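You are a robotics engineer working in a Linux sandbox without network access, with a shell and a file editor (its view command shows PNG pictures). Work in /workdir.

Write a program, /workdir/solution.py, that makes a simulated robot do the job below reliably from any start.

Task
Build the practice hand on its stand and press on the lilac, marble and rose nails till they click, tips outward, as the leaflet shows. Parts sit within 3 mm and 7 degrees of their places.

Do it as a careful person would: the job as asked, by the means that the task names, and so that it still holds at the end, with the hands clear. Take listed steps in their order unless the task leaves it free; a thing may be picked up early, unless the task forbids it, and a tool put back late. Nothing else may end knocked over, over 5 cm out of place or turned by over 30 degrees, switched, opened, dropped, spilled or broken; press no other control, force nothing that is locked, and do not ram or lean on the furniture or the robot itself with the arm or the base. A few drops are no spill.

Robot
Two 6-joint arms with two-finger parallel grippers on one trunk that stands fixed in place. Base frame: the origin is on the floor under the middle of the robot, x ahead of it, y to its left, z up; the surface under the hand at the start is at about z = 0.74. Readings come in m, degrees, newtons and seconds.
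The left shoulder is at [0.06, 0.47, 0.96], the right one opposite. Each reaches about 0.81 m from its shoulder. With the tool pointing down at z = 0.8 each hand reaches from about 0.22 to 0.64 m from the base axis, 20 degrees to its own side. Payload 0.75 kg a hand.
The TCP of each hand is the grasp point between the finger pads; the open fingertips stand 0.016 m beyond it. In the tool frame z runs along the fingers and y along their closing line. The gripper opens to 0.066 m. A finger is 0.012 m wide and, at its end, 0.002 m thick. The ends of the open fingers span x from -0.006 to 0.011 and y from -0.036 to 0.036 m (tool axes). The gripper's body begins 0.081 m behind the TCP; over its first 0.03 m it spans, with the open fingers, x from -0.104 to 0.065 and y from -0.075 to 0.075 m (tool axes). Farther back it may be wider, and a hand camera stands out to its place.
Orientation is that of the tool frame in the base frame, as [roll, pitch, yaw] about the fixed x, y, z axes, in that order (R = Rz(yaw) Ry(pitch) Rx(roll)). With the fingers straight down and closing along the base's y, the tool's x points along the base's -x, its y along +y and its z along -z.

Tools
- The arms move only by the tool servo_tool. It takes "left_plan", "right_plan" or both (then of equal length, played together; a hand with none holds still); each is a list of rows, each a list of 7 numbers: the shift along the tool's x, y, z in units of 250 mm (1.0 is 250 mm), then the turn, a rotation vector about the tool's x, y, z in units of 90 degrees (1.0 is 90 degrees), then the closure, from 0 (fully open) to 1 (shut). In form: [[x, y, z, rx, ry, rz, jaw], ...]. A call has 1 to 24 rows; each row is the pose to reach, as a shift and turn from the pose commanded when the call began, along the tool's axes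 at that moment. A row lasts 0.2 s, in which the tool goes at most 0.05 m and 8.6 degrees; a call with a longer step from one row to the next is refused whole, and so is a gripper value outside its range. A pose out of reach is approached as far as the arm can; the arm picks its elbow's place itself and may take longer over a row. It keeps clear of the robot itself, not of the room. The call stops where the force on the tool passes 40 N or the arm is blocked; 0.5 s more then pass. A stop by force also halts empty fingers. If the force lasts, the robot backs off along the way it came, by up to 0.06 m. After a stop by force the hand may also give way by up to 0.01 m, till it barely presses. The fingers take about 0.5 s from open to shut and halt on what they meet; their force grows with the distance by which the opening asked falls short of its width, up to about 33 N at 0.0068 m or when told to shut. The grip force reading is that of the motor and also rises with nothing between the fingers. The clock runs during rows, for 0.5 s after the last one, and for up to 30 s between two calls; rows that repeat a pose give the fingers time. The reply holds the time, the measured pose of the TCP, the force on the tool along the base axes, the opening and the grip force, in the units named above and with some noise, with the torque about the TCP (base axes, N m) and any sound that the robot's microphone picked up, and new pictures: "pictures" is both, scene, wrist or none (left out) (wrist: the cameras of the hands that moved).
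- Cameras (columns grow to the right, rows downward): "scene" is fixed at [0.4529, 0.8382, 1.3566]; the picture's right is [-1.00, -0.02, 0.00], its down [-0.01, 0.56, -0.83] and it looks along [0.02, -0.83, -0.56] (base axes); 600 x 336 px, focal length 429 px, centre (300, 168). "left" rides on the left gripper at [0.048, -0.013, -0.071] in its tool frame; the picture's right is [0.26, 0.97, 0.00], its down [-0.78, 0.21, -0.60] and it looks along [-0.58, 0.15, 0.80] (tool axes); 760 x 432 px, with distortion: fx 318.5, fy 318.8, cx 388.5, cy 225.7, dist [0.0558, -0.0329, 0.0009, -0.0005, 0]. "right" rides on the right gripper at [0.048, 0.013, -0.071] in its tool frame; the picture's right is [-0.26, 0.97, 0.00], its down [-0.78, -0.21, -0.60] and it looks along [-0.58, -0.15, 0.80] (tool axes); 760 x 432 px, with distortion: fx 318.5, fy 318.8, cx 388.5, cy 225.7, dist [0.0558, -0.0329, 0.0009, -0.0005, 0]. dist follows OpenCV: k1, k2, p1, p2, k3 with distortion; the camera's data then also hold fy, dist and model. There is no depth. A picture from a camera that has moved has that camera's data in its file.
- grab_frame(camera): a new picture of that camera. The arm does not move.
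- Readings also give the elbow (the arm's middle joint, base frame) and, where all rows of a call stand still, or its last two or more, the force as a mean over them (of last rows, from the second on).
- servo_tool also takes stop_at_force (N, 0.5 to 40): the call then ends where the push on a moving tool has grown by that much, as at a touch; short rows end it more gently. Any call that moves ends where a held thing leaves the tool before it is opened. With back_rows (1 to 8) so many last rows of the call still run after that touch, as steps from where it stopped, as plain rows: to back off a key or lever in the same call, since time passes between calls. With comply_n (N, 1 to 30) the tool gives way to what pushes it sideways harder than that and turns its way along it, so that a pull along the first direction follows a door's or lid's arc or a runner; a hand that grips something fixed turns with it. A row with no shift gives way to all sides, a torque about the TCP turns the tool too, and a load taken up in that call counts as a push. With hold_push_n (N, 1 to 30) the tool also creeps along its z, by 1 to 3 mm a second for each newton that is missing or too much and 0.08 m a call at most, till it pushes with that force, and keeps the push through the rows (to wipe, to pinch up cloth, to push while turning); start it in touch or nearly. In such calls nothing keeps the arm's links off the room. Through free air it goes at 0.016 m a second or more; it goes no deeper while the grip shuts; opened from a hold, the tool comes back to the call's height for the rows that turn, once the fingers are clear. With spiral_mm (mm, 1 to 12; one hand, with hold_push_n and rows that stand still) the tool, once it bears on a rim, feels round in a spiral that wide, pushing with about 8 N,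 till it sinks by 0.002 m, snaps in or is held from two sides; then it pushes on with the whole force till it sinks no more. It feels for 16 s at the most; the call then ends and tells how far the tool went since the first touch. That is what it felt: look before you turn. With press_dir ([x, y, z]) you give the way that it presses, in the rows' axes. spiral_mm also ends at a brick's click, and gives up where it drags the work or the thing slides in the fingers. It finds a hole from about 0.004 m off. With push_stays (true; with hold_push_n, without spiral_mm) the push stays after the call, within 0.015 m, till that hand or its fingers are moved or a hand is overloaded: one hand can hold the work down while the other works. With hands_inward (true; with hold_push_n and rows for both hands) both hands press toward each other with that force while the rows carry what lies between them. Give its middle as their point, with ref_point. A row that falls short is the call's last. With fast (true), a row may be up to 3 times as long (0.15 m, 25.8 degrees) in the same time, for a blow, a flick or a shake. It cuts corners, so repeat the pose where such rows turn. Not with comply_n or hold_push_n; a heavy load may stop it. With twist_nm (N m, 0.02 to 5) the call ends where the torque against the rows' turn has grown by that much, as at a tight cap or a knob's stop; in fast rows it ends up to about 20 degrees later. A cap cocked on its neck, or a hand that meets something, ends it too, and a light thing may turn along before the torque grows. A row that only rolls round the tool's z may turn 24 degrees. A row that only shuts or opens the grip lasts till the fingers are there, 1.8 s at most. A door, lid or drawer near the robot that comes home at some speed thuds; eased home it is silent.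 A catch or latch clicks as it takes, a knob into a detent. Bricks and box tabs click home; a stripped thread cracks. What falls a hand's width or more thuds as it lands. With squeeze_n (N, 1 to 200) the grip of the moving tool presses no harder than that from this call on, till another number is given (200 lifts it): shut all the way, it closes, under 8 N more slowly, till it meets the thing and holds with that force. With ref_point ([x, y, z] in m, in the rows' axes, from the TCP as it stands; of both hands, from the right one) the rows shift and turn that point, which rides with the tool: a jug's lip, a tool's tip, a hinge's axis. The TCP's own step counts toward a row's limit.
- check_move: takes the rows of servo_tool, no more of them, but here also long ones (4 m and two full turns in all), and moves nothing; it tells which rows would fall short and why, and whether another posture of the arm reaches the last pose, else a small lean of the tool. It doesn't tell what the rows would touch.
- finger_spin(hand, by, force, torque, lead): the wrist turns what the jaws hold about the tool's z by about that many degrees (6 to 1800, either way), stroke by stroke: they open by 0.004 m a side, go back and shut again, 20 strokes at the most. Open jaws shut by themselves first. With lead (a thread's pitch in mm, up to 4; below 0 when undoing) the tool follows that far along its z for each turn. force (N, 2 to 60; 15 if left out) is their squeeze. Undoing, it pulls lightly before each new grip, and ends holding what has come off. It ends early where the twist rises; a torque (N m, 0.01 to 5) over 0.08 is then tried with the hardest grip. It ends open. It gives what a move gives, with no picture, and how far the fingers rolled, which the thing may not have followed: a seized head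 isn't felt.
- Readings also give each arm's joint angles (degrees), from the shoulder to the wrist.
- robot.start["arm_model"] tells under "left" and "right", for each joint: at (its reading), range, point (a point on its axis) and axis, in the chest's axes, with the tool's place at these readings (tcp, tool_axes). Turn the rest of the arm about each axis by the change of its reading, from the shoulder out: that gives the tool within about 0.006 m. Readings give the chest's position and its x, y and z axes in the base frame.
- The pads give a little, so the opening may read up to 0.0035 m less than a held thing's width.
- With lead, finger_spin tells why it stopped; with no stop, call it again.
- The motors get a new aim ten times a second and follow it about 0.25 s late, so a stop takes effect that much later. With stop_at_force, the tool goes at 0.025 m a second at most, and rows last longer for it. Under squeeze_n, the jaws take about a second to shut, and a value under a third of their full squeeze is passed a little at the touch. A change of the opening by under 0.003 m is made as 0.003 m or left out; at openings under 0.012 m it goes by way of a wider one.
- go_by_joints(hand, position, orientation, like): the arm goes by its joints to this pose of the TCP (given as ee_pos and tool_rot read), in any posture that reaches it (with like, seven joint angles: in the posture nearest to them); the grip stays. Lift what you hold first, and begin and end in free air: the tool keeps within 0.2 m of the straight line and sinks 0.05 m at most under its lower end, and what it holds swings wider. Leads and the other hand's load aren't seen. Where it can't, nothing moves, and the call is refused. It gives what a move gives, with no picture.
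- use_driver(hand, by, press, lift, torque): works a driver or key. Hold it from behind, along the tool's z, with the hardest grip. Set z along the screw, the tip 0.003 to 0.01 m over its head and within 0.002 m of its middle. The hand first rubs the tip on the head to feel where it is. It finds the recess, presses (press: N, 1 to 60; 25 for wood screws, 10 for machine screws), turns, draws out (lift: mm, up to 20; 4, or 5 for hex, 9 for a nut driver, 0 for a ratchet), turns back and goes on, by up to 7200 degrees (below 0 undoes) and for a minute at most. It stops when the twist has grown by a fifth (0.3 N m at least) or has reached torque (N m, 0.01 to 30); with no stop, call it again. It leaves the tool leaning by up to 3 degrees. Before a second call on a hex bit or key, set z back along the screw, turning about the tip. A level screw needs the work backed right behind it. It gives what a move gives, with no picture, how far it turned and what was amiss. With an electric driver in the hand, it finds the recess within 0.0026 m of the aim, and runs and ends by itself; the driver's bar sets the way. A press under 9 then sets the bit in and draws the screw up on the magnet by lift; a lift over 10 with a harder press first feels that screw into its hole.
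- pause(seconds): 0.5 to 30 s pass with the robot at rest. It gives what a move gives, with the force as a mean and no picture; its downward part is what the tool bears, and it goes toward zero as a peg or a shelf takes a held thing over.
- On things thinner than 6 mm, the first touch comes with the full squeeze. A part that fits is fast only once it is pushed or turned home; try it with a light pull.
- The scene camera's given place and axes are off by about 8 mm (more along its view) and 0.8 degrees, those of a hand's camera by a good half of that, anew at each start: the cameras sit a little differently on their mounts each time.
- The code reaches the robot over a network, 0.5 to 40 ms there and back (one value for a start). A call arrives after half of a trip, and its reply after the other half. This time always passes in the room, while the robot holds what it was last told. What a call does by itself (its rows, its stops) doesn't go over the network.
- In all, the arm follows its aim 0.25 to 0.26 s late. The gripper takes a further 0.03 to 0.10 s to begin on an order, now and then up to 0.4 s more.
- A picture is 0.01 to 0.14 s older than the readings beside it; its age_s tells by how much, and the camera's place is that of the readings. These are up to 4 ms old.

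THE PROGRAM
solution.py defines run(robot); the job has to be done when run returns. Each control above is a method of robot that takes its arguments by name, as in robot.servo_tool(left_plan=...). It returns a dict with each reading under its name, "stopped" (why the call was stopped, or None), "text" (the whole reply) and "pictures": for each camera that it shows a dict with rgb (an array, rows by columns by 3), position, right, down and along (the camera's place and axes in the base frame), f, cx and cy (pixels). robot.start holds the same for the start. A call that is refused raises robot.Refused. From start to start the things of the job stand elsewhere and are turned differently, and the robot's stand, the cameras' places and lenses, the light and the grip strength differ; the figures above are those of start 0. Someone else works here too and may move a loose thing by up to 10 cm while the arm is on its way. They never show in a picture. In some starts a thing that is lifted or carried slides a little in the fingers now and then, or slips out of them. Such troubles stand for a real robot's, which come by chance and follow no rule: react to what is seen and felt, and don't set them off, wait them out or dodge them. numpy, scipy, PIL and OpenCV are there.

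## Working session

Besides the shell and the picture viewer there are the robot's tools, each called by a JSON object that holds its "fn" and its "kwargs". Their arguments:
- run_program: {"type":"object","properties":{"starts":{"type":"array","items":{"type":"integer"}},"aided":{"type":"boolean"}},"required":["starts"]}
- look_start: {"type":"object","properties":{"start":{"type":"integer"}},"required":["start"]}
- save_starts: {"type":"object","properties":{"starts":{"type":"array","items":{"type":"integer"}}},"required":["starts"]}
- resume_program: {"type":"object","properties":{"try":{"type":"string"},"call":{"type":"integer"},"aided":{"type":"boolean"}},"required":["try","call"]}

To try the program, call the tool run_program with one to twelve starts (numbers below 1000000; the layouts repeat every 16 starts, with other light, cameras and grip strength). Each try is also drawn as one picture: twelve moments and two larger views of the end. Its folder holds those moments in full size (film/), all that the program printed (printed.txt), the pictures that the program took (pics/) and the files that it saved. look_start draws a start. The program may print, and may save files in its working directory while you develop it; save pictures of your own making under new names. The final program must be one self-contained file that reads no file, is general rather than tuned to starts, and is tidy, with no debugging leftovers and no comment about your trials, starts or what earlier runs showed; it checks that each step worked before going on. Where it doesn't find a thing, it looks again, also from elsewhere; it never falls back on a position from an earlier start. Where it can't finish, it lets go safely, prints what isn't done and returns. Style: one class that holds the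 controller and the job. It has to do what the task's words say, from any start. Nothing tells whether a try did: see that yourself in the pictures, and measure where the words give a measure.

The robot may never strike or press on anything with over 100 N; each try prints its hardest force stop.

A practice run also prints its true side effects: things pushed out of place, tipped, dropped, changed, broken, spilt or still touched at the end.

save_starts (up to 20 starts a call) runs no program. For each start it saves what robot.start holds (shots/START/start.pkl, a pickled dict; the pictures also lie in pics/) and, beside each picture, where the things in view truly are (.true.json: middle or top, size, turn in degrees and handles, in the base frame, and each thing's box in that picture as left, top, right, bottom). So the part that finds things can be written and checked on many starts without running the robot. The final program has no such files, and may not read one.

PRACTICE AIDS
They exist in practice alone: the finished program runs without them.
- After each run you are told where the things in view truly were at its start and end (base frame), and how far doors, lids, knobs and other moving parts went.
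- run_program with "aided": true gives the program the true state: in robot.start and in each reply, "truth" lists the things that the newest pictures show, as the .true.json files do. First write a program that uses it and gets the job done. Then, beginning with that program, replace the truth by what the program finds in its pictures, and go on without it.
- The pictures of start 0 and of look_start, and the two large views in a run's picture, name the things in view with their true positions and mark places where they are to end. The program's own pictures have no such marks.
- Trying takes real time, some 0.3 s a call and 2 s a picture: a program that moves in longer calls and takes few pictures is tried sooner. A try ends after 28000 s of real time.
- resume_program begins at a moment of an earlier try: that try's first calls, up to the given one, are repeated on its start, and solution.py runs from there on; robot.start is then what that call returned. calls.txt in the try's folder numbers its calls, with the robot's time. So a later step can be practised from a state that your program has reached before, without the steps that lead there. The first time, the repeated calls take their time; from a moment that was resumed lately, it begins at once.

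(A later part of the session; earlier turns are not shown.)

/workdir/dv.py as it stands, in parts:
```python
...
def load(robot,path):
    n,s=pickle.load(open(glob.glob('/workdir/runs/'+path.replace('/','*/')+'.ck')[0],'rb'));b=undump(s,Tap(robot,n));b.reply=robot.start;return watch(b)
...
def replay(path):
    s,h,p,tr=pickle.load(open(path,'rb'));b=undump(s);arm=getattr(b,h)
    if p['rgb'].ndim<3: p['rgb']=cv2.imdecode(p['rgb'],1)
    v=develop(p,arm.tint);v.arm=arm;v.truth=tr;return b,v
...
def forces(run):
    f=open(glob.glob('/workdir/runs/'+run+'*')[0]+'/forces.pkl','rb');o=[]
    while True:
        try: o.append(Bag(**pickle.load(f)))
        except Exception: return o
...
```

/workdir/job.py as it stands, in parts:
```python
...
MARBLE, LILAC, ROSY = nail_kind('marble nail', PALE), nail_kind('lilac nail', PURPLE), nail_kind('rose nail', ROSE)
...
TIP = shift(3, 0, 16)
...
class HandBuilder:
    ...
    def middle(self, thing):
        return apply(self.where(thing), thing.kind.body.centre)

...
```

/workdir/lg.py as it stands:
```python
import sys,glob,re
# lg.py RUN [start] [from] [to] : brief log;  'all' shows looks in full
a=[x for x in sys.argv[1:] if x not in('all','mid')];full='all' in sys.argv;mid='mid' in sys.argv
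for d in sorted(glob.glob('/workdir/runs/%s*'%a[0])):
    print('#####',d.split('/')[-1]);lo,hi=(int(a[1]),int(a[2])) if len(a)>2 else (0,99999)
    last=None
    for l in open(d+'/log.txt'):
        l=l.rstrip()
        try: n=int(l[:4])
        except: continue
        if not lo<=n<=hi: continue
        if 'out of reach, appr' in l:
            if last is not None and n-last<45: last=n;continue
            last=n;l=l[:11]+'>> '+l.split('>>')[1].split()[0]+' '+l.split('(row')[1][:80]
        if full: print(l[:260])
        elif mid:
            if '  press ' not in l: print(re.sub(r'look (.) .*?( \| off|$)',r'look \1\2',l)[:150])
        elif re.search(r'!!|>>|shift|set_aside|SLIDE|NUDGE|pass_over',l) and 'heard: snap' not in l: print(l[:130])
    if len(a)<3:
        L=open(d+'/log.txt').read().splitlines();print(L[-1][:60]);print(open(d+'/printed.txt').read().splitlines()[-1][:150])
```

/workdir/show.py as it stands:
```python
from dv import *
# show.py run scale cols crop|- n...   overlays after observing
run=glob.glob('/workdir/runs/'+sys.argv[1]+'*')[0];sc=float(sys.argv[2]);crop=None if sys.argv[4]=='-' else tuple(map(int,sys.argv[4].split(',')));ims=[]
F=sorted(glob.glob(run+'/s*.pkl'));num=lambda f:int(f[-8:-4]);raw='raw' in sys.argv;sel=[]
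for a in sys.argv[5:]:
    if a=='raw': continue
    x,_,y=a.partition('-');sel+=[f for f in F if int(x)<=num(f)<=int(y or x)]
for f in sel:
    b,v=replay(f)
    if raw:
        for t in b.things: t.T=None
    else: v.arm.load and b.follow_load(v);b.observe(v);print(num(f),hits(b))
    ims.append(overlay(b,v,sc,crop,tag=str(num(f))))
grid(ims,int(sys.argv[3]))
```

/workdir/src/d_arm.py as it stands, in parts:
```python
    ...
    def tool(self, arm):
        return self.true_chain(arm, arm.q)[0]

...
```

{"fn": "run_program", "kwargs": {"starts": [96,97,98,99,108,111,1000,2026,2051,2058,2059,2072], "aided": true}}

```text
start 96: the program ran to its end; ended at 2181 s after 982 calls; force stops 1, the hardest at 40 N; side effects: none; picture: runs/073_start96/film.png
truly, at the start (base frame, m): hand stand middle [0.452, 0.057, 0.759], turned -85.0 degrees; purple cradle bar middle [0.325, 0.247, 0.756], turned 74.0 degrees; practice palm middle [0.491, 0.302, 0.758], turned -57.0 degrees; long practice finger middle [0.432, -0.09, 0.754], turned -90.0 degrees; practice thumb middle [0.446, -0.13, 0.755], turned -90.0 degrees; medium practice finger middle [0.437, -0.17, 0.754], turned -90.0 degrees; short practice finger middle [0.445, -0.21, 0.754], turned -90.0 degrees; medium practice finger middle [0.402, -0.284, 0.748], turned 91.0 degrees; marble nail middle [0.322, -0.09, 0.76], turned -90.0 degrees; lilac nail middle [0.322, -0.13, 0.76], turned -90.0 degrees; rose nail middle [0.322, -0.17, 0.76], turned -90.0 degrees; marble nail middle [0.322, -0.21, 0.76], turned -90.0 degrees; lilac nail middle [0.322, -0.25, 0.76], turned -90.0 degrees; finger board middle [0.395, -0.17, 0.749], turned -90.0 degrees; palm board middle [0.416, 0.277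, 0.743], turned -89.0 degrees
truly, at the end (base frame, m): hand stand middle [0.454, 0.059, 0.759], turned -84.0 degrees; purple cradle bar middle [0.387, 0.062, 0.76], turned -83.0 degrees; practice palm middle [0.481, 0.066, 0.776], turned -84.0 degrees; long practice finger middle [0.384, 0.047, 0.775], turned -78.0 degrees; practice thumb middle [0.457, 0.006, 0.775], turned -32.0 degrees; medium practice finger middle [0.399, 0.02, 0.775], turned -62.0 degrees; short practice finger middle [0.399, 0.102, 0.775], turned -105.0 degrees; medium practice finger middle [0.387, 0.076, 0.775], turned -92.0 degrees; marble nail middle [0.338, 0.038, 0.78], turned -78.0 degrees; lilac nail middle [0.366, 0.11, 0.781], turned -107.0 degrees; rose nail middle [0.44, -0.022, 0.78], turned -31.0 degrees; marble nail middle [0.345, 0.077, 0.78], turned -93.0 degrees; lilac nail middle [0.362, 0.001, 0.78], turned -63.0 degrees; palm board middle [0.416, 0.277, 0.743], turned -89.0 degrees; finger board middle [0.335, -0.225, 0.749], turned -176.0 degrees
middle nail: the right hand was stopped
ring nail: the right hand does not get to its place
little nail: the lilac nail cannot be gripped as it lies
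little nail: the lilac nail is not where it was
little nail: the lilac nail cannot be gripped as it lies
little nail: the lilac nail cannot be gripped as it lies
little nail: the lilac nail cannot be gripped as it lies
The hand is built and all five nails have clicked.

start 97: the program ran to its end; ended at 1733 s after 789 calls; force stops 0; side effects: none; picture: runs/073_start97/film.png
truly, at the start (base frame, m): hand stand middle [0.483, 0.049, 0.759], turned -92.0 degrees; purple cradle bar middle [0.336, 0.3, 0.755], turned -45.0 degrees; practice palm middle [0.515, 0.258, 0.758], turned -154.0 degrees; long practice finger middle [0.585, -0.119, 0.748], turned 170.0 degrees; practice thumb middle [0.496, -0.13, 0.755], turned -90.0 degrees; medium practice finger middle [0.487, -0.17, 0.754], turned -90.0 degrees; short practice finger middle [0.495, -0.21, 0.754], turned -90.0 degrees; medium practice finger middle [0.47, -0.302, 0.748], turned 121.0 degrees; marble nail middle [0.372, -0.09, 0.76], turned -90.0 degrees; lilac nail middle [0.372, -0.13, 0.76], turned -90.0 degrees; rose nail middle [0.372, -0.17, 0.76], turned -90.0 degrees; marble nail middle [0.372, -0.21, 0.76], turned -90.0 degrees; lilac nail middle [0.372, -0.25, 0.76], turned -90.0 degrees; finger board middle [0.445, -0.17, 0.749], turned -90.0 degrees; palm board middle [0.46, 0.275, 0.743], turned -90.0 degrees; leaflet middle [0.765, 0.123, 0.873], turned -78.0 degrees
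truly, at the end (base frame, m): hand stand middle [0.483, 0.049, 0.759], turned -92.0 degrees; purple cradle bar middle [0.417, 0.061, 0.76], turned -92.0 degrees; practice palm middle [0.51, 0.052, 0.776], turned -92.0 degrees; long practice finger middle [0.412, 0.048, 0.775], turned -86.0 degrees; practice thumb middle [0.478, -0.003, 0.775], turned -40.0 degrees; medium practice finger middle [0.423, 0.02, 0.775], turned -72.0 degrees; short practice finger middle [0.428, 0.102, 0.775], turned -112.0 degrees; medium practice finger middle [0.417, 0.076, 0.775], turned -99.0 degrees; marble nail middle [0.366, 0.044, 0.78], turned -85.0 degrees; lilac nail middle [0.383, 0.007, 0.78], turned -72.0 degrees; rose nail middle [0.372, -0.17, 0.76], turned -90.0 degrees; marble nail middle [0.376, 0.082, 0.78], turned -98.0 degrees; lilac nail middle [0.397, 0.114, 0.782], turned -113.0 degrees; palm board middle [0.46, 0.275, 0.743], turned -90.0 degrees; finger board middle [0.445, -0.17, 0.749], turned -90.0 degrees
ring finger: the medium finger is not where it was
little nail: the little nail does not sit in its place
little nail: the lilac nail is not where it was
no lilac nail is to be seen
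Not done: little nail, thumb nail

start 98: the program ran to its end; ended at 346 s after 125 calls; force stops 0; side effects: none; picture: runs/073_start98/film.png
truly, at the start (base frame, m): hand stand middle [0.55, 0.071, 0.759], turned -92.0 degrees; purple cradle bar middle [0.384, 0.28, 0.753], turned -105.0 degrees; practice palm middle [0.539, 0.275, 0.758], turned 76.0 degrees; long practice finger middle [0.517, -0.045, 0.748], turned 148.0 degrees; practice thumb middle [0.546, -0.13, 0.755], turned -90.0 degrees; medium practice finger middle [0.537, -0.17, 0.754], turned -90.0 degrees; short practice finger middle [0.652, -0.221, 0.748], turned 4.0 degrees; medium practice finger middle [0.524, -0.209, 0.754], turned -77.0 degrees; marble nail middle [0.422, -0.09, 0.76], turned -90.0 degrees; lilac nail middle [0.422, -0.13, 0.76], turned -90.0 degrees; rose nail middle [0.422, -0.17, 0.76], turned -90.0 degrees; marble nail middle [0.422, -0.21, 0.76], turned -90.0 degrees; lilac nail middle [0.422, -0.25, 0.76], turned -90.0 degrees; finger board middle [0.495, -0.17, 0.749], turned -90.0 degrees
truly, at the end (base frame, m): hand stand middle [0.644, 0.067, 0.759], turned -93.0 degrees; purple cradle bar middle [0.578, 0.081, 0.76], turned -93.0 degrees; practice palm middle [0.539, 0.275, 0.758], turned 76.0 degrees; long practice finger middle [0.517, -0.045, 0.748], turned 148.0 degrees; short practice finger middle [0.652, -0.221, 0.748], turned 4.0 degrees; marble nail middle [0.422, -0.09, 0.76], turned -90.0 degrees; lilac nail middle [0.422, -0.13, 0.76], turned -90.0 degrees; rose nail middle [0.422, -0.17, 0.76], turned -90.0 degrees; marble nail middle [0.422, -0.21, 0.76], turned -90.0 degrees; lilac nail middle [0.422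, -0.25, 0.76], turned -90.0 degrees; palm board middle [0.52, 0.303, 0.743], turned -108.0 degrees; finger board middle [0.495, -0.17, 0.749], turned -90.0 degrees
cradle bar: the stand is not where it was
palm: the palm cannot be gripped as it lies
palm: the palm cannot be gripped as it lies
palm: the palm cannot be gripped as it lies
palm: the palm cannot be gripped as it lies
palm: the palm cannot be gripped as it lies
palm: the palm cannot be gripped as it lies
palm: the palm cannot be gripped as it lies
palm: the palm cannot be gripped as it lies
palm: the palm cannot be gripped as it lies
palm: the palm cannot be gripped as it lies
palm: the palm cannot be gripped as it lies
palm: the palm cannot be gripped as it lies
the palm could not be put in place
Not done: palm, middle finger, index finger, ring finger, little finger, thumb, middle nail, ring nail, index nail, little nail, thumb nail

start 99: the program ran to its end; ended at 2207 s after 1106 calls; force stops 0; side effects: none; picture: runs/073_start99/film.png
truly, at the start (base frame, m): hand stand middle [0.476, 0.068, 0.759], turned -87.0 degrees; purple cradle bar middle [0.286, 0.204, 0.754], turned 105.0 degrees; practice palm middle [0.493, 0.277, 0.758], turned -16.0 degrees; long practice finger middle [0.432, -0.09, 0.754], turned -90.0 degrees; practice thumb middle [0.446, -0.13, 0.755], turned -90.0 degrees; medium practice finger middle [0.437, -0.17, 0.754], turned -90.0 degrees; short practice finger middle [0.449, -0.211, 0.754], turned 77.0 degrees; medium practice finger middle [0.433, -0.299, 0.749], turned -53.0 degrees; marble nail middle [0.322, -0.09, 0.76], turned -90.0 degrees; lilac nail middle [0.322, -0.13, 0.76], turned -90.0 degrees; rose nail middle [0.322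, -0.17, 0.76], turned -90.0 degrees; marble nail middle [0.322, -0.21, 0.76], turned -90.0 degrees; lilac nail middle [0.322, -0.25, 0.76], turned -90.0 degrees; finger board middle [0.395, -0.17, 0.749], turned -90.0 degrees; palm board middle [0.41, 0.275, 0.743], turned -90.0 degrees; leaflet middle [0.708, 0.04, 0.873], turned -91.0 degrees
truly, at the end (base frame, m): hand stand middle [0.528, 0.041, 0.759], turned -89.0 degrees; purple cradle bar middle [0.462, 0.049, 0.76], turned -89.0 degrees; practice palm middle [0.555, 0.045, 0.776], turned -89.0 degrees; long practice finger middle [0.458, 0.035, 0.775], turned -83.0 degrees; practice thumb middle [0.526, -0.012, 0.775], turned -37.0 degrees; medium practice finger middle [0.47, 0.008, 0.775], turned -68.0 degrees; short practice finger middle [0.477, 0.088, 0.775], turned -110.0 degrees; medium practice finger middle [0.463, 0.063, 0.775], turned -95.0 degrees; marble nail middle [0.411, 0.03, 0.78], turned -85.0 degrees; lilac nail middle [0.431, -0.008, 0.78], turned -70.0 degrees; rose nail middle [0.506, -0.038, 0.78], turned -38.0 degrees; marble nail middle [0.421, 0.067, 0.78], turned -94.0 degrees; lilac nail middle [0.445, 0.1, 0.781], turned -110.0 degrees; palm board middle [0.41, 0.275, 0.743], turned -90.0 degrees; finger board middle [0.395, -0.17, 0.749], turned -90.0 degrees
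little finger: the little finger did not go in
little finger: the little finger did not go in
little finger: the little finger did not go in
little finger: the short finger is not where it was
The hand is built and all five nails have clicked.

start 108: the program ran to its end; ended at 2354 s after 1096 calls; force stops 0; side effects: none; picture: runs/073_start108/film.png
truly, at the start (base frame, m): hand stand middle [0.522, 0.018, 0.759], turned 86.0 degrees; purple cradle bar middle [0.352, 0.161, 0.756], turned 8.0 degrees; practice palm middle [0.508, 0.237, 0.758], turned -86.0 degrees; long practice finger middle [0.411, -0.179, 0.754], turned -1.0 degrees; practice thumb middle [0.541, -0.145, 0.755], turned -123.0 degrees; medium practice finger middle [0.487, -0.22, 0.754], turned -90.0 degrees; short practice finger middle [0.495, -0.26, 0.754], turned -90.0 degrees; medium practice finger middle [0.442, -0.357, 0.748], turned 71.0 degrees; marble nail middle [0.372, -0.14, 0.76], turned -90.0 degrees; lilac nail middle [0.372, -0.18, 0.76], turned -90.0 degrees; rose nail middle [0.372, -0.22, 0.76], turned -90.0 degrees; marble nail middle [0.372, -0.26, 0.76], turned -90.0 degrees; lilac nail middle [0.372, -0.3, 0.76], turned -90.0 degrees; palm board middle [0.441, 0.219, 0.743], turned -87.0 degrees; finger board middle [0.445, -0.22, 0.749], turned -90.0 degrees
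truly, at the end (base frame, m): hand stand middle [0.442, 0.113, 0.759], turned 86.0 degrees; purple cradle bar middle [0.507, 0.099, 0.76], turned 86.0 degrees; practice palm middle [0.414, 0.111, 0.776], turned 86.0 degrees; long practice finger middle [0.511, 0.113, 0.775], turned 93.0 degrees; practice thumb middle [0.447, 0.166, 0.775], turned 140.0 degrees; medium practice finger middle [0.502, 0.141, 0.775], turned 108.0 degrees; short practice finger middle [0.488, 0.062, 0.775], turned 65.0 degrees; medium practice finger middle [0.504, 0.085, 0.775], turned 79.0 degrees; marble nail middle [0.558, 0.116, 0.78], turned 92.0 degrees; lilac nail middle [0.542, 0.154, 0.78], turned 108.0 degrees; rose nail middle [0.468, 0.191, 0.78], turned 141.0 degrees; marble nail middle [0.546, 0.077, 0.78], turned 73.0 degrees; lilac nail middle [0.519, 0.047, 0.781], turned 63.0 degrees; palm board middle [0.44, 0.284, 0.743], turned -94.0 degrees; finger board middle [0.445, -0.22, 0.749], turned -90.0 degrees
cradle bar: the cradle bar is not where it was
cradle bar: the cradle bar is not where it was
The hand is built and all five nails have clicked.

start 111: the program ran to its end; ended at 1545 s after 762 calls; force stops 0; side effects: none; picture: runs/073_start111/film.png
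truly, at the start (base frame, m): hand stand middle [0.479, 0.081, 0.759], turned -93.0 degrees; purple cradle bar middle [0.37, 0.303, 0.756], turned -90.0 degrees; practice palm middle [0.482, 0.302, 0.758], turned -90.0 degrees; long practice finger middle [0.482, -0.09, 0.754], turned -90.0 degrees; practice thumb middle [0.496, -0.13, 0.755], turned -90.0 degrees; medium practice finger middle [0.487, -0.17, 0.754], turned -90.0 degrees; short practice finger middle [0.588, -0.223, 0.748], turned -57.0 degrees; medium practice finger middle [0.487, -0.25, 0.754], turned -90.0 degrees; marble nail middle [0.372, -0.09, 0.76], turned -90.0 degrees; lilac nail middle [0.372, -0.13, 0.76], turned -90.0 degrees; rose nail middle [0.372, -0.17, 0.76], turned -90.0 degrees; marble nail middle [0.372, -0.21, 0.76], turned -90.0 degrees; lilac nail middle [0.372, -0.25, 0.76], turned -90.0 degrees; finger board middle [0.445, -0.17, 0.749], turned -90.0 degrees; palm board middle [0.448, 0.302, 0.743], turned -90.0 degrees
truly, at the end (base frame, m): hand stand middle [0.479, 0.081, 0.759], turned -93.0 degrees; purple cradle bar middle [0.414, 0.095, 0.76], turned -94.0 degrees; practice palm middle [0.507, 0.084, 0.776], turned -93.0 degrees; long practice finger middle [0.409, 0.079, 0.775], turned -85.0 degrees; practice thumb middle [0.472, 0.029, 0.775], turned -43.0 degrees; medium practice finger middle [0.419, 0.053, 0.775], turned -73.0 degrees; short practice finger middle [0.43, 0.132, 0.775], turned -112.0 degrees; medium practice finger middle [0.415, 0.109, 0.775], turned -101.0 degrees; marble nail middle [0.362, 0.075, 0.78], turned -87.0 degrees; lilac nail middle [0.379, 0.041, 0.78], turned -71.0 degrees; rose nail middle [0.449, 0.005, 0.78], turned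 -44.0 degrees; marble nail middle [0.374, 0.117, 0.78], turned -100.0 degrees; lilac nail middle [0.398, 0.145, 0.781], turned -113.0 degrees; palm board middle [0.448, 0.302, 0.743], turned -90.0 degrees; finger board middle [0.445, -0.17, 0.749], turned -90.0 degrees
The hand is built and all five nails have clicked.

start 1000: the program ran to its end; ended at 1961 s after 962 calls; force stops 0; side effects: none; picture: runs/073_start1000/film.png
truly, at the start (base frame, m): hand stand middle [0.479, 0.049, 0.759], turned -87.0 degrees; purple cradle bar middle [0.317, 0.262, 0.756], turned 88.0 degrees; practice palm middle [0.465, 0.234, 0.758], turned 90.0 degrees; long practice finger middle [0.535, -0.165, 0.748], turned -146.0 degrees; practice thumb middle [0.446, -0.13, 0.755], turned -90.0 degrees; medium practice finger middle [0.437, -0.17, 0.754], turned -90.0 degrees; short practice finger middle [0.445, -0.21, 0.754], turned -90.0 degrees; medium practice finger middle [0.411, -0.292, 0.752], turned 49.0 degrees; marble nail middle [0.322, -0.09, 0.76], turned -90.0 degrees; lilac nail middle [0.322, -0.13, 0.76], turned -90.0 degrees; rose nail middle [0.322, -0.17, 0.76], turned -90.0 degrees; marble nail middle [0.322, -0.21, 0.76], turned -90.0 degrees; lilac nail middle [0.322, -0.25, 0.76], turned -90.0 degrees; palm board middle [0.428, 0.248, 0.743], turned -89.0 degrees; finger board middle [0.395, -0.17, 0.749], turned -90.0 degrees; leaflet middle [0.728, 0.132, 0.873], turned -87.0 degrees
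truly, at the end (base frame, m): hand stand middle [0.48, 0.05, 0.759], turned -87.0 degrees; purple cradle bar middle [0.413, 0.056, 0.76], turned -87.0 degrees; practice palm middle [0.507, 0.056, 0.776], turned -86.0 degrees; long practice finger middle [0.41, 0.041, 0.775], turned -80.0 degrees; practice thumb middle [0.481, -0.002, 0.775], turned -34.0 degrees; medium practice finger middle [0.412, 0.07, 0.775], turned -95.0 degrees; short practice finger middle [0.426, 0.095, 0.775], turned -108.0 degrees; medium practice finger middle [0.424, 0.015, 0.775], turned -66.0 degrees; marble nail middle [0.364, 0.032, 0.78], turned -80.0 degrees; lilac nail middle [0.386, -0.002, 0.78], turned -67.0 degrees; rose nail middle [0.463, -0.03, 0.78], turned -34.0 degrees; marble nail middle [0.37, 0.074, 0.78], turned -95.0 degrees; lilac nail middle [0.394, 0.105, 0.781], turned -109.0 degrees; palm board middle [0.428, 0.248, 0.743], turned -89.0 degrees; finger board middle [0.395, -0.17, 0.749], turned -90.0 degrees
middle nail: the middle nail does not sit in its place
ring nail: the ring nail did not click
The hand is built and all five nails have clicked.

start 2026: the program ran to its end; ended at 1677 s after 805 calls; force stops 0; side effects: none; picture: runs/073_start2026/film.png
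truly, at the start (base frame, m): hand stand middle [0.443, 0.072, 0.759], turned -90.0 degrees; purple cradle bar middle [0.283, 0.195, 0.754], turned 81.0 degrees; practice palm middle [0.467, 0.245, 0.758], turned 2.0 degrees; long practice finger middle [0.409, -0.076, 0.754], turned -110.0 degrees; practice thumb middle [0.446, -0.13, 0.755], turned -90.0 degrees; medium practice finger middle [0.44, -0.172, 0.754], turned 93.0 degrees; short practice finger middle [0.445, -0.21, 0.754], turned -90.0 degrees; medium practice finger middle [0.437, -0.25, 0.754], turned -90.0 degrees; marble nail middle [0.322, -0.09, 0.76], turned -90.0 degrees; lilac nail middle [0.322, -0.13, 0.76], turned -90.0 degrees; rose nail middle [0.322, -0.17, 0.76], turned -90.0 degrees; marble nail middle [0.322, -0.21, 0.76], turned -90.0 degrees; lilac nail middle [0.322, -0.25, 0.76], turned -90.0 degrees; palm board middle [0.41, 0.275, 0.743], turned -90.0 degrees; finger board middle [0.395, -0.17, 0.749], turned -90.0 degrees; leaflet middle [0.741, 0.113, 0.873], turned -98.0 degrees
truly, at the end (base frame, m): hand stand middle [0.443, 0.072, 0.759], turned -90.0 degrees; purple cradle bar middle [0.377, 0.082, 0.76], turned -90.0 degrees; practice palm middle [0.471, 0.077, 0.776], turned -91.0 degrees; long practice finger middle [0.373, 0.069, 0.775], turned -84.0 degrees; practice thumb middle [0.439, 0.019, 0.775], turned -39.0 degrees; medium practice finger middle [0.385, 0.041, 0.775], turned -69.0 degrees; short practice finger middle [0.392, 0.122, 0.775], turned -111.0 degrees; medium practice finger middle [0.377, 0.097, 0.775], turned -97.0 degrees; marble nail middle [0.326, 0.064, 0.78], turned -85.0 degrees; lilac nail middle [0.346, 0.026, 0.78], turned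 -70.0 degrees; rose nail middle [0.418, -0.006, 0.78], turned -40.0 degrees; marble nail middle [0.335, 0.103, 0.78], turned -94.0 degrees; lilac nail middle [0.361, 0.133, 0.781], turned -112.0 degrees; palm board middle [0.41, 0.275, 0.743], turned -90.0 degrees; finger board middle [0.395, -0.17, 0.749], turned -90.0 degrees
little finger: the short finger is not where it was
little nail: the little nail does not sit in its place
The hand is built and all five nails have clicked.

start 2051: the program ran to its end; ended at 1930 s after 950 calls; force stops 1, the hardest at 40 N; side effects: none; picture: runs/073_start2051/film.png
truly, at the start (base frame, m): hand stand middle [0.476, 0.068, 0.759], turned -87.0 degrees; purple cradle bar middle [0.286, 0.204, 0.754], turned 105.0 degrees; practice palm middle [0.493, 0.277, 0.758], turned -16.0 degrees; long practice finger middle [0.432, -0.09, 0.754], turned -90.0 degrees; practice thumb middle [0.446, -0.13, 0.755], turned -90.0 degrees; medium practice finger middle [0.437, -0.17, 0.754], turned -90.0 degrees; short practice finger middle [0.45, -0.211, 0.754], turned 77.0 degrees; medium practice finger middle [0.433, -0.299, 0.749], turned -53.0 degrees; marble nail middle [0.322, -0.09, 0.76], turned -90.0 degrees; lilac nail middle [0.322, -0.13, 0.76], turned -90.0 degrees; rose nail middle [0.322, -0.17, 0.76], turned -90.0 degrees; marble nail middle [0.322, -0.21, 0.76], turned -90.0 degrees; lilac nail middle [0.322, -0.25, 0.76], turned -90.0 degrees; finger board middle [0.395, -0.17, 0.749], turned -90.0 degrees; palm board middle [0.41, 0.275, 0.743], turned -90.0 degrees; leaflet middle [0.708, 0.04, 0.873], turned -91.0 degrees
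truly, at the end (base frame, m): hand stand middle [0.476, 0.068, 0.759], turned -87.0 degrees; purple cradle bar middle [0.41, 0.074, 0.76], turned -86.0 degrees; practice palm middle [0.503, 0.075, 0.776], turned -86.0 degrees; long practice finger middle [0.406, 0.059, 0.775], turned -80.0 degrees; practice thumb middle [0.477, 0.016, 0.775], turned -34.0 degrees; medium practice finger middle [0.42, 0.033, 0.775], turned -65.0 degrees; short practice finger middle [0.422, 0.113, 0.775], turned -107.0 degrees; medium practice finger middle [0.408, 0.088, 0.775], turned -93.0 degrees; marble nail middle [0.359, 0.051, 0.78], turned -80.0 degrees; lilac nail middle [0.382, 0.015, 0.78], turned -65.0 degrees; rose nail middle [0.459, -0.011, 0.78], turned -36.0 degrees; marble nail middle [0.366, 0.091, 0.78], turned -93.0 degrees; lilac nail middle [0.39, 0.123, 0.781], turned -107.0 degrees; palm board middle [0.41, 0.275, 0.743], turned -90.0 degrees; finger board middle [0.395, -0.17, 0.749], turned -90.0 degrees
cradle bar: the cradle bar does not sit in its place
ring nail: the left hand was stopped
little nail: the little nail does not sit in its place
The hand is built and all five nails have clicked.

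start 2058: the program ran to its end; ended at 2025 s after 959 calls; force stops 0; side effects: none; picture: runs/073_start2058/film.png
truly, at the start (base frame, m): hand stand middle [0.443, 0.072, 0.759], turned -90.0 degrees; purple cradle bar middle [0.283, 0.195, 0.754], turned 81.0 degrees; practice palm middle [0.467, 0.245, 0.758], turned 2.0 degrees; long practice finger middle [0.409, -0.076, 0.754], turned -110.0 degrees; practice thumb middle [0.446, -0.13, 0.755], turned -90.0 degrees; medium practice finger middle [0.44, -0.172, 0.754], turned 93.0 degrees; short practice finger middle [0.445, -0.21, 0.754], turned -90.0 degrees; medium practice finger middle [0.437, -0.25, 0.754], turned -90.0 degrees; marble nail middle [0.322, -0.09, 0.76], turned -90.0 degrees; lilac nail middle [0.322, -0.13, 0.76], turned -90.0 degrees; rose nail middle [0.322, -0.17, 0.76], turned -90.0 degrees; marble nail middle [0.322, -0.21, 0.76], turned -90.0 degrees; lilac nail middle [0.322, -0.25, 0.76], turned -90.0 degrees; finger board middle [0.395, -0.17, 0.749], turned -90.0 degrees; palm board middle [0.41, 0.275, 0.743], turned -90.0 degrees; leaflet middle [0.741, 0.113, 0.873], turned -98.0 degrees
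truly, at the end (base frame, m): hand stand middle [0.443, 0.072, 0.759], turned -90.0 degrees; purple cradle bar middle [0.377, 0.082, 0.76], turned -91.0 degrees; practice palm middle [0.471, 0.077, 0.776], turned -89.0 degrees; long practice finger middle [0.373, 0.067, 0.775], turned -83.0 degrees; practice thumb middle [0.44, 0.02, 0.775], turned -40.0 degrees; medium practice finger middle [0.384, 0.039, 0.775], turned -68.0 degrees; short practice finger middle [0.392, 0.12, 0.775], turned -109.0 degrees; medium practice finger middle [0.378, 0.096, 0.775], turned -97.0 degrees; marble nail middle [0.327, 0.061, 0.78], turned -83.0 degrees; lilac nail middle [0.36, 0.131, 0.781], turned -110.0 degrees; rose nail middle [0.419, -0.006, 0.78], turned -38.0 degrees; marble nail middle [0.337, 0.1, 0.78], turned -96.0 degrees; lilac nail middle [0.345, 0.023, 0.78], turned -69.0 degrees; palm board middle [0.41, 0.274, 0.743], turned -90.0 degrees; finger board middle [0.395, -0.17, 0.749], turned -90.0 degrees
index finger: the medium finger is not where it was
index nail: the index nail does not sit in its place
little nail: the lilac nail slipped out
The hand is built and all five nails have clicked.

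start 2059: the program ran to its end; ended at 1303 s after 573 calls; force stops 0; side effects: none; picture: runs/073_start2059/film.png
truly, at the start (base frame, m): hand stand middle [0.519, 0.012, 0.759], turned -95.0 degrees; purple cradle bar middle [0.327, 0.221, 0.756], turned 72.0 degrees; practice palm middle [0.487, 0.257, 0.758], turned 125.0 degrees; long practice finger middle [0.583, -0.231, 0.748], turned -30.0 degrees; practice thumb middle [0.473, -0.125, 0.755], turned -72.0 degrees; medium practice finger middle [0.487, -0.22, 0.754], turned -90.0 degrees; short practice finger middle [0.495, -0.26, 0.754], turned -90.0 degrees; medium practice finger middle [0.461, -0.34, 0.751], turned -125.0 degrees; marble nail middle [0.372, -0.14, 0.76], turned -90.0 degrees; lilac nail middle [0.372, -0.18, 0.76], turned -90.0 degrees; rose nail middle [0.372, -0.22, 0.76], turned -90.0 degrees; marble nail middle [0.372, -0.26, 0.76], turned -90.0 degrees; lilac nail middle [0.372, -0.3, 0.76], turned -90.0 degrees; palm board middle [0.413, 0.238, 0.743], turned -81.0 degrees; finger board middle [0.445, -0.22, 0.749], turned -90.0 degrees; leaflet middle [0.768, 0.011, 0.873], turned -97.0 degrees
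truly, at the end (base frame, m): hand stand middle [0.464, 0.04, 0.759], turned -95.0 degrees; purple cradle bar middle [0.399, 0.056, 0.76], turned -95.0 degrees; practice palm middle [0.492, 0.042, 0.776], turned -95.0 degrees; long practice finger middle [0.393, 0.042, 0.775], turned -89.0 degrees; practice thumb middle [0.457, -0.011, 0.775], turned -44.0 degrees; medium practice finger middle [0.403, 0.015, 0.775], turned -76.0 degrees; short practice finger middle [0.418, 0.094, 0.775], turned -117.0 degrees; medium practice finger middle [0.401, 0.07, 0.775], turned -102.0 degrees; marble nail middle [0.346, 0.042, 0.78], turned -90.0 degrees; lilac nail middle [0.372, -0.18, 0.76], turned -90.0 degrees; rose nail middle [0.372, -0.22, 0.76], turned -90.0 degrees; marble nail middle [0.36, 0.078, 0.782], turned -102.0 degrees; lilac nail middle [0.372, -0.3, 0.76], turned -90.0 degrees; palm board middle [0.413, 0.238, 0.743], turned -81.0 degrees; finger board middle [0.445, -0.22, 0.749], turned -90.0 degrees
ring nail: the marble nail slipped out
no marble nail is to be seen
Not done: ring nail, index nail, little nail, thumb nail

start 2072: the program ran to its end; ended at 1700 s after 844 calls; force stops 0; side effects: none; picture: runs/073_start2072/film.png
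truly, at the start (base frame, m): hand stand middle [0.479, 0.049, 0.759], turned -87.0 degrees; purple cradle bar middle [0.317, 0.262, 0.756], turned 88.0 degrees; practice palm middle [0.465, 0.234, 0.758], turned 90.0 degrees; long practice finger middle [0.535, -0.164, 0.748], turned -146.0 degrees; practice thumb middle [0.446, -0.13, 0.755], turned -90.0 degrees; medium practice finger middle [0.437, -0.17, 0.754], turned -90.0 degrees; short practice finger middle [0.445, -0.21, 0.754], turned -90.0 degrees; medium practice finger middle [0.412, -0.292, 0.752], turned 49.0 degrees; marble nail middle [0.322, -0.09, 0.76], turned -90.0 degrees; lilac nail middle [0.322, -0.13, 0.76], turned -90.0 degrees; rose nail middle [0.322, -0.17, 0.76], turned -90.0 degrees; marble nail middle [0.322, -0.21, 0.76], turned -90.0 degrees; lilac nail middle [0.322, -0.25, 0.76], turned -90.0 degrees; finger board middle [0.395, -0.17, 0.749], turned -90.0 degrees; palm board middle [0.427, 0.248, 0.743], turned -89.0 degrees
truly, at the end (base frame, m): hand stand middle [0.479, 0.049, 0.759], turned -86.0 degrees; purple cradle bar middle [0.413, 0.055, 0.76], turned -86.0 degrees; practice palm middle [0.506, 0.056, 0.776], turned -86.0 degrees; long practice finger middle [0.409, 0.04, 0.775], turned -79.0 degrees; practice thumb middle [0.481, -0.003, 0.775], turned -33.0 degrees; medium practice finger middle [0.413, 0.069, 0.775], turned -92.0 degrees; short practice finger middle [0.426, 0.095, 0.775], turned -108.0 degrees; medium practice finger middle [0.423, 0.014, 0.775], turned -65.0 degrees; marble nail middle [0.363, 0.031, 0.78], turned -80.0 degrees; lilac nail middle [0.385, -0.003, 0.78], turned -67.0 degrees; rose nail middle [0.463, -0.031, 0.78],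 turned -31.0 degrees; marble nail middle [0.371, 0.07, 0.78], turned -92.0 degrees; lilac nail middle [0.394, 0.105, 0.781], turned -107.0 degrees; palm board middle [0.427, 0.248, 0.743], turned -89.0 degrees; finger board middle [0.395, -0.17, 0.749], turned -90.0 degrees
ring finger: the medium finger is not where it was
The hand is built and all five nails have clicked.
```

```bash
cd /workdir; python3 lg.py 073_start98 0 100 mid | cut -c1-150 | grep -v "look" | head -40; python3 lg.py 073_start96 0 9999 | cut -c1-150 | head -40
```

```text
##### 073_start98
  29  149s edge 0.314 stand -2,-4,-0|0|t0/0  cradle -2,-3,-0|-1|t6/8  palm -2,-3,-1|-0|t0/0  long f -2,-4,2|-55|t1/90  medium -4,-4,0|-1|t0/0  medium 
  29  149s == cradle bar failures 0
  29  151s shift [-45.  20.   0.]
  29  151s grasp stand left cost 3 lean 32 at [547.9  66.6 739.9]
  34  169s   !! in grasp the stand is not where it was
  34  169s recover
  35  170s review
  38  180s == cradle bar failures 1
  38  182s shift [-135.   35.    0.]
  38  184s grasp cradle bar left cost 9 lean 41 at [381.3 277.5 742.4]
  49  208s   width 23.900000000000002 [-0.4 -0.  -0.7  0.1 -0.6 -0. ]
  49  208s present
  64  252s   aligned  | off [ 0.2 -0.4 10.6  1.5  1.6 -0.8]
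  65  254s   aligned  | off [ 0.1 -0.2  6.4 -0.2 -0.1  0.1]
  74  280s let_go
  79  288s == DONE cradle bar [ 0.1  0.4  0.   0.7 -0.1  0.1]
  79  288s == palm failures 0
  79  289s shift [-135.   35.    0.]
  79  291s   !! in fetch the palm cannot be gripped as it lies
  79  291s recover
  80  294s review
  82  297s == palm failures 1
  84  302s shift [-135.   35.    0.]
  84  304s   !! in fetch the palm cannot be gripped as it lies
  84  304s recover
  84  304s review
  86  308s == palm failures 2
  88  314s shift [-135.   35.    0.]
  88  315s   !! in fetch the palm cannot be gripped as it lies
  88  315s recover
  88  315s review
  90  319s == palm failures 3
  92  327s shift [-135.   35.    0.]
  92  329s   !! in fetch the palm cannot be gripped as it lies
  92  329s recover
  92  329s review
  94  334s == palm failures 4
  96  347s shift [-135.   35.    0.]
  96  349s   !! in fetch the palm cannot be gripped as it lies
##### 073_start96
  29  138s shift [0. 0. 0.]
  67  217s shift [0. 0. 0.]
 379 1114s   !! in press the right hand was stopped
 391 1139s >> right  20: the arm would meet the robot's body; short by 0.009 m and 2.0 degrees)
 408 1149s   !! in grasp the right hand does not get to its place
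 650 1679s   !! in fetch the lilac nail cannot be gripped as it lies
 669 1719s   !! in grasp the lilac nail is not where it was
 684 1749s   !! in fetch the lilac nail cannot be gripped as it lies
 701 1784s   !! in fetch the lilac nail cannot be gripped as it lies
 718 1822s   !! in fetch the lilac nail cannot be gripped as it lies
```

View /workdir/runs/073_start98/film.png

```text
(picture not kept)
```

```bash
cd /workdir && cat > an100.py <<'P'
from dv import *
d=glob.glob('runs/'+sys.argv[1]+'*')[0];last=None
for f in sorted(glob.glob(d+'/s*.pkl')):
    tr=pickle.load(open(f,'rb'))[3] or []
    for t in tr:
        if t['name']==sys.argv[2]:
            x=np.r_[np.array(t['centre'])*1e3,t['yaw'],t['tilt']]
            if last is None or np.abs(x-last).max()>2.5: print(f[-8:-4],x);last=x
P
python3 an100.py 073_start96 'finger board'; python3 lg.py 073_start96 370 420 all | cut -c1-170 | grep -v 'press '
```

```text
0003 [ 395. -170.  749.  -90.    0.]
0597 [ 336. -225.  749. -176.    0.]
##### 073_start96
 379 1114s    >> heard: snap | stopped in row 6 (right hand): the force on the tool passed its limit at 40 N (the readings are from after the stop); the commanded pose is
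 379 1114s recover
 382 1121s review
 388 1131s   look l stan:0.84/0.6 crad:0.59/0.5 palm:0.83/0.6 long:0.81/0.7 marb:0.87/1.0 medi:0.81/0.8 medi:0.84/0.7 shor:0.81/0.8 thum:0.78/0.7  | off [-0.3 -0.9  1.7 -
 388 1131s == ring nail failures 0
 388 1132s grasp marble nail right cost 9 lean 40 at [ 323.7 -209.6  758. ]
 391 1139s >> right  20: the arm would meet the robot's body; short by 0.009 m and 2.0 degrees)
 393 1141s   look r marb:0.77/1.0 lila:0.81/1.0 lila:0.53/1.0 rose:0.86/1.0
 395 1143s   look r marb:0.82/1.0 lila:0.79/1.0 lila:0.57/1.0 rose:0.87/1.0
 408 1149s   !! in grasp the right hand does not get to its place
 408 1149s recover
 409 1150s review
 412 1157s   look l stan:0.84/0.6 crad:0.62/0.5 palm:0.83/0.5 long:0.75/0.7 marb:0.88/1.0 medi:0.79/0.8 medi:0.85/0.5 shor:0.83/0.7 thum:0.73/0.7
 412 1157s == ring nail failures 1
 412 1159s grasp marble nail right cost 8 lean 32 at [ 323.6 -209.7  758. ]
 416 1167s   look r marb:0.82/1.0 lila:0.78/1.0 lila:0.63/1.0 rose:0.81/0.9
 418 1170s   look r marb:0.81/1.0 lila:0.87/1.0 lila:0.60/0.5 rose:0.86/1.0
```

View /workdir/runs/073_start96/film.png

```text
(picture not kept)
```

```bash
cd /workdir && python3 lg.py 073_start96 560 660 mid | cut -c1-140 | head -60; python3 - <<'P'
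from dv import *
for f in forces('073_start96'):
    if 578<=f.n<=600: print(f.n,f.arm[0],f.who[-3:],(f.tool@TIP)[:3,3]*1e3,'w%.1f'%f.w,np.array(f.f))
P
```

```text
##### 073_start96
 566 1508s == DONE index nail [-0.3 -0.5  0.  -0.4 -0.  -0.1]
 566 1508s == little nail failures 0
 566 1521s grasp lilac nail right cost 28 lean 26 at [ 319.6 -144.8  751.3] relay
 568 1527s   look r
 570 1530s   look r
 574 1535s   look r
 581 1547s   width 20.9 [ 2.  -0.8  3.3 -0.4  1.   0.7]
 581 1547s put_down [ 374. -156.  747.]
 589 1563s let_go
 597 1573s   look r
 599 1576s   look r
 601 1580s   look r
 604 1586s   look r
 606 1613s grasp lilac nail right cost 22 lean 7 at [ 370.4 -175.6  749.3] relay
 608 1621s   look r
 610 1624s   look r
 614 1628s   look r
 624 1637s   width 12.5 [ 0.7 -0.3  2.8  0.2  0.1  0.3]
 624 1637s put_down [ 390.  -180.   745.7]
 633 1653s let_go
 641 1662s   look r
 643 1665s   look r
 645 1669s   look r
 648 1674s   look r
 650 1679s   !! in fetch the lilac nail cannot be gripped as it lies
 650 1679s recover
 651 1681s review
 654 1688s   look l
 654 1688s == little nail failures 1
 657 1696s   look r
 659 1699s   look r
578 r ['reach_for', 'bear_down', 'press'] [ 319.1 -147.3  749.5] w45.1 [1.5 1.3 7. ]
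579 r ['grasp', 'reach_for', 'relax'] [ 319.2 -147.2  749.6] w45.1 [0.4 3.1 0.4]
580 r ['fetch', 'grasp', 'set_jaws'] [ 319.6 -147.8  750. ] w20.9 [ 0.3  0.2 -0.5]
581 r ['fetch', 'grasp', 'set_jaws'] [ 319.8 -147.7  750.1] w20.9 [ 0.1  1.3 -1.1]
582 r ['put_down', 'travel', 'drive'] [ 371.4 -158.4  756.1] w9.1 [ 0.1  1.2 -3.2]
583 r ['put_down', 'move', 'drive'] [ 375.7 -152.7  752.2] w7.7 [-0.2  0.  -0.1]
584 r ['put_down', 'settle', 'drive'] [ 375.6 -153.5  752.4] w7.7 [1.7 3.5 4. ]
585 r ['put_down', 'settle', 'drive'] [ 374.4 -155.6  752.3] w7.7 [-1.3  0.1  7.2]
586 r ['put_down', 'settle', 'relax'] [ 374.  -156.4  752.6] w7.7 [ 0.6  2.  -1.3]
587 r ['put_down', 'bear_down', 'press'] [ 373.9 -156.7  752.6] w7.7 [ 0.3 -1.7 -1.5]
588 r ['put_down', 'bear_down', 'press'] [ 373.7 -156.7  752.5] w7.7 [-4.4 -5.9  1.7]
589 r ['put_down', 'bear_down', 'press'] [ 373.8 -156.6  752.4] w7.7 [-1.8 -3.1  9.8]
590 r ['put_down', 'let_go', 'relax'] [ 373.2 -157.8  752.8] w7.7 [ 0.1  1.  -3.1]
591 r ['let_go', 'release', 'slacken'] [ 373.2 -158.   752.7] w7.9 [ 0.7  2.  -1.2]
592 r ['let_go', 'release', 'set_jaws'] [ 373.6 -158.1  752.9] w12.0 [-1.1 -1.9  0. ]
593 r ['put_down', 'let_go', 'set_jaws'] [ 374.  -158.1  753. ] w22.8 [-1.5 -1.3  0.4]
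594 r ['rise', 'move', 'drive'] [ 373.6 -158.8  786.6] w22.8 [ 4.   6.  -1.1]
595 r ['put_down', 'let_go', 'set_jaws'] [ 373.5 -158.8  786.5] w66.0 [ 3.1  5.1 -1.7]
596 r ['inspect', 'travel', 'drive'] [ 369.4 -151.7  844.2] w66.0 [ 2.8  3.3 -0.2]
597 r ['inspect', 'look', 'snap'] [ 369.4 -151.7  844.1] w66.0 [3.5 2.5 0.2]
598 r ['inspect', 'travel', 'drive'] [ 366.3 -171.7  817.2] w66.0 [ 1.4 -0.1 -1.3]
599 r ['inspect', 'look', 'snap'] [ 366.4 -171.8  817.3] w66.0 [-0.3 -0.1 -1.9]
600 r ['inspect', 'travel', 'drive'] [ 364.7 -176.9  823.1] w66.0 [-1.1 -2.1 -1.5]
```

```bash
cd /workdir && python3 - <<'P'
from dv import *
last=None
for f in sorted(glob.glob('runs/073_start96/s*.pkl')):
    n=int(f[-8:-4])
    if n>600: break
    b,v=replay(f);s=[(None if t.T is None else tuple(np.round(b.middle(t)*1e3/8).astype(int)*8)) for t in b.things if t.kind is LILAC]
    s=[None if t.T is None else (b.middle(t)*1e3) for t in b.things if t.kind is LILAC]
    if last is None or any((a is None)!=(c is None) or a is not None and norm(a-c)>12 for a,c in zip(s,last)): print(n,s,[round(t.trust,2) for t in b.things if t.kind is LILAC],v.arm.tint);last=s
P
python3 show.py 073_start96 0.8 2 - 418 568 570 574
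```

```text
3 [None, None] [0, 0] (np.float32(-0.2327947), np.float32(0.08839165))
9 [array([ 323.7, -251.3,  759.3]), None] [np.float64(0.88), 0] (np.float32(-0.2327947), np.float32(0.08839165))
17 [array([ 322.4, -249.2,  758.8]), array([ 321.2, -129.4,  759.5])] [np.float64(0.88), np.float64(0.88)] (np.float32(-0.027998865), np.float32(-0.010564461))
194 [array([ 323.4, -249.3,  760.4]), array([ 316.6, -140.7,  756.1])] [np.float64(0.88), np.float64(0.64)] (np.float32(-0.2327947), np.float32(0.08839165))
274 [array([ 324. , -249.5,  760.3]), None] [np.float64(0.88), np.float64(0.68)] (np.float32(-0.027998865), np.float32(-0.010564461))
330 [array([ 323.8, -249.6,  760.3]), array([ 318.9, -145. ,  751.9])] [np.float64(0.88), np.float64(0.8)] (np.float32(-0.2327947), np.float32(0.08839165))
467 [array([ 324.3, -249.5,  760.4]), None] [np.float64(0.88), np.float64(0.8)] (np.float32(-0.2327947), np.float32(0.08839165))
490 [array([ 324.4, -249.5,  760.4]), array([ 318.8, -144.7,  754.9])] [np.float64(0.88), np.float64(0.87)] (np.float32(-0.2327947), np.float32(0.08839165))
513 [array([ 323.9, -250.4,  776.5]), array([ 319.5, -144.7,  748.7])] [np.float64(0.88), np.float64(0.87)] (np.float32(-0.2327947), np.float32(0.08839165))
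515 [array([361.3,   0.2, 800.9]), array([ 319.5, -144.6,  748.7])] [np.float64(0.88), np.float64(0.87)] (np.float32(-0.2327947), np.float32(0.08839165))
521 [array([363.3,   2.1, 785.2]), array([ 319.5, -144.6,  748.7])] [np.float64(0.88), np.float64(0.87)] (np.float32(-0.2327947), np.float32(0.08839165))
597 [array([364.2,   2.5, 780.4]), None] [np.float64(0.88), np.float64(0.87)] (np.float32(-0.2327947), np.float32(0.08839165))
599 [array([364.1,   2.5, 780.4]), array([ 369.6, -175.2,  752.8])] [np.float64(0.88), np.float64(0.88)] (np.float32(-0.2327947), np.float32(0.08839165))
418 marb:0.81/1.0 lila:0.87/1.0 lila:0.60/0.5 rose:0.86/1.0
568 lila:0.56/1.0 rose:0.86/1.0
570 lila:0.67/1.0 rose:0.87/1.0
574 lila:0.73/1.0 rose:0.83/0.8
```

View /workdir/v/a.png

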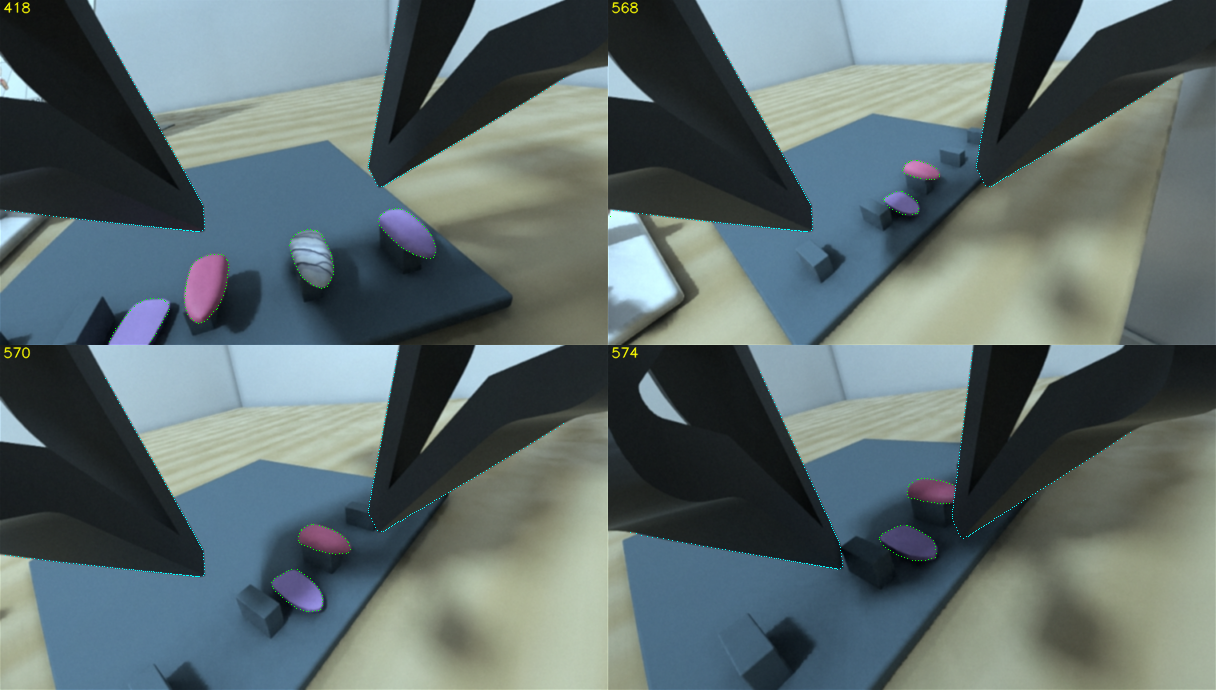

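```bash
cd /workdir && python3 - <<'P'
from dv import *
last=None
for f in sorted(glob.glob('runs/073_start96/s*.pkl')):
    n=int(f[-8:-4])
    if n>200: break
    for t in pickle.load(open(f,'rb'))[3] or []:
        if t['name']=='lilac nail' and t['centre'][1]>-.2:
            x=np.r_[np.array(t['centre'])*1e3,t['yaw'],t['tilt']]
            if last is None or np.abs(x-last).max()>1.5: print(n,x,'prev seen',prev if last is not None else '');last=x
            prev=n
P
python3 lg.py 073_start96 100 196 mid | grep -v -E "look|aligned" | cut -c1-130
```

```text
3 [ 322. -130.  760.  -90.    0.] prev seen 
192 [ 318. -147.  748.   80.  174.] prev seen 168
##### 073_start96
 100  289s   is long finger True
 100  298s grasp long finger right cost 2 lean 24 at [466.  -89.2 754. ]
 112  316s   width 15.4 [-0.  -0.5  0.4  1.3 -0.1 -0.1]
 112  316s present
 127  355s let_go
 132  362s == DONE middle finger [-0.1 -0.8 -0.2  0.2  0.  -0.7]
 132  362s == index finger failures 0
 132  379s identify medium finger
 134  390s   is medium finger True
 134  419s grasp medium finger right cost 1 lean 16 at [ 466.3 -169.2  753.8]
 144  435s   width 15.4 [-0.1 -0.7 -1.4 -0.1 -0.   0. ]
 144  435s present
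 156  468s let_go
 161  476s == DONE index finger [ 0.1 -0.4 -0.2  0.  -0.1 -0.2]
 161  476s == ring finger failures 0
 161  493s identify medium finger
 163  500s   is medium finger True
 163  515s grasp medium finger right cost 9 lean 0 at [ 375.7 -284.2  748.1] relay
 179  542s   width 15.6 [ 0.   0.3 -1.9  0.1 -0.   0. ]
 179  542s put_down [291.7 -10.7 743.9]
 186  557s let_go
 192  584s identify medium finger
 194  593s   is medium finger True
 194  602s grasp medium finger left cost 0 lean 8 at [317.5 -28.1 748. ]
```

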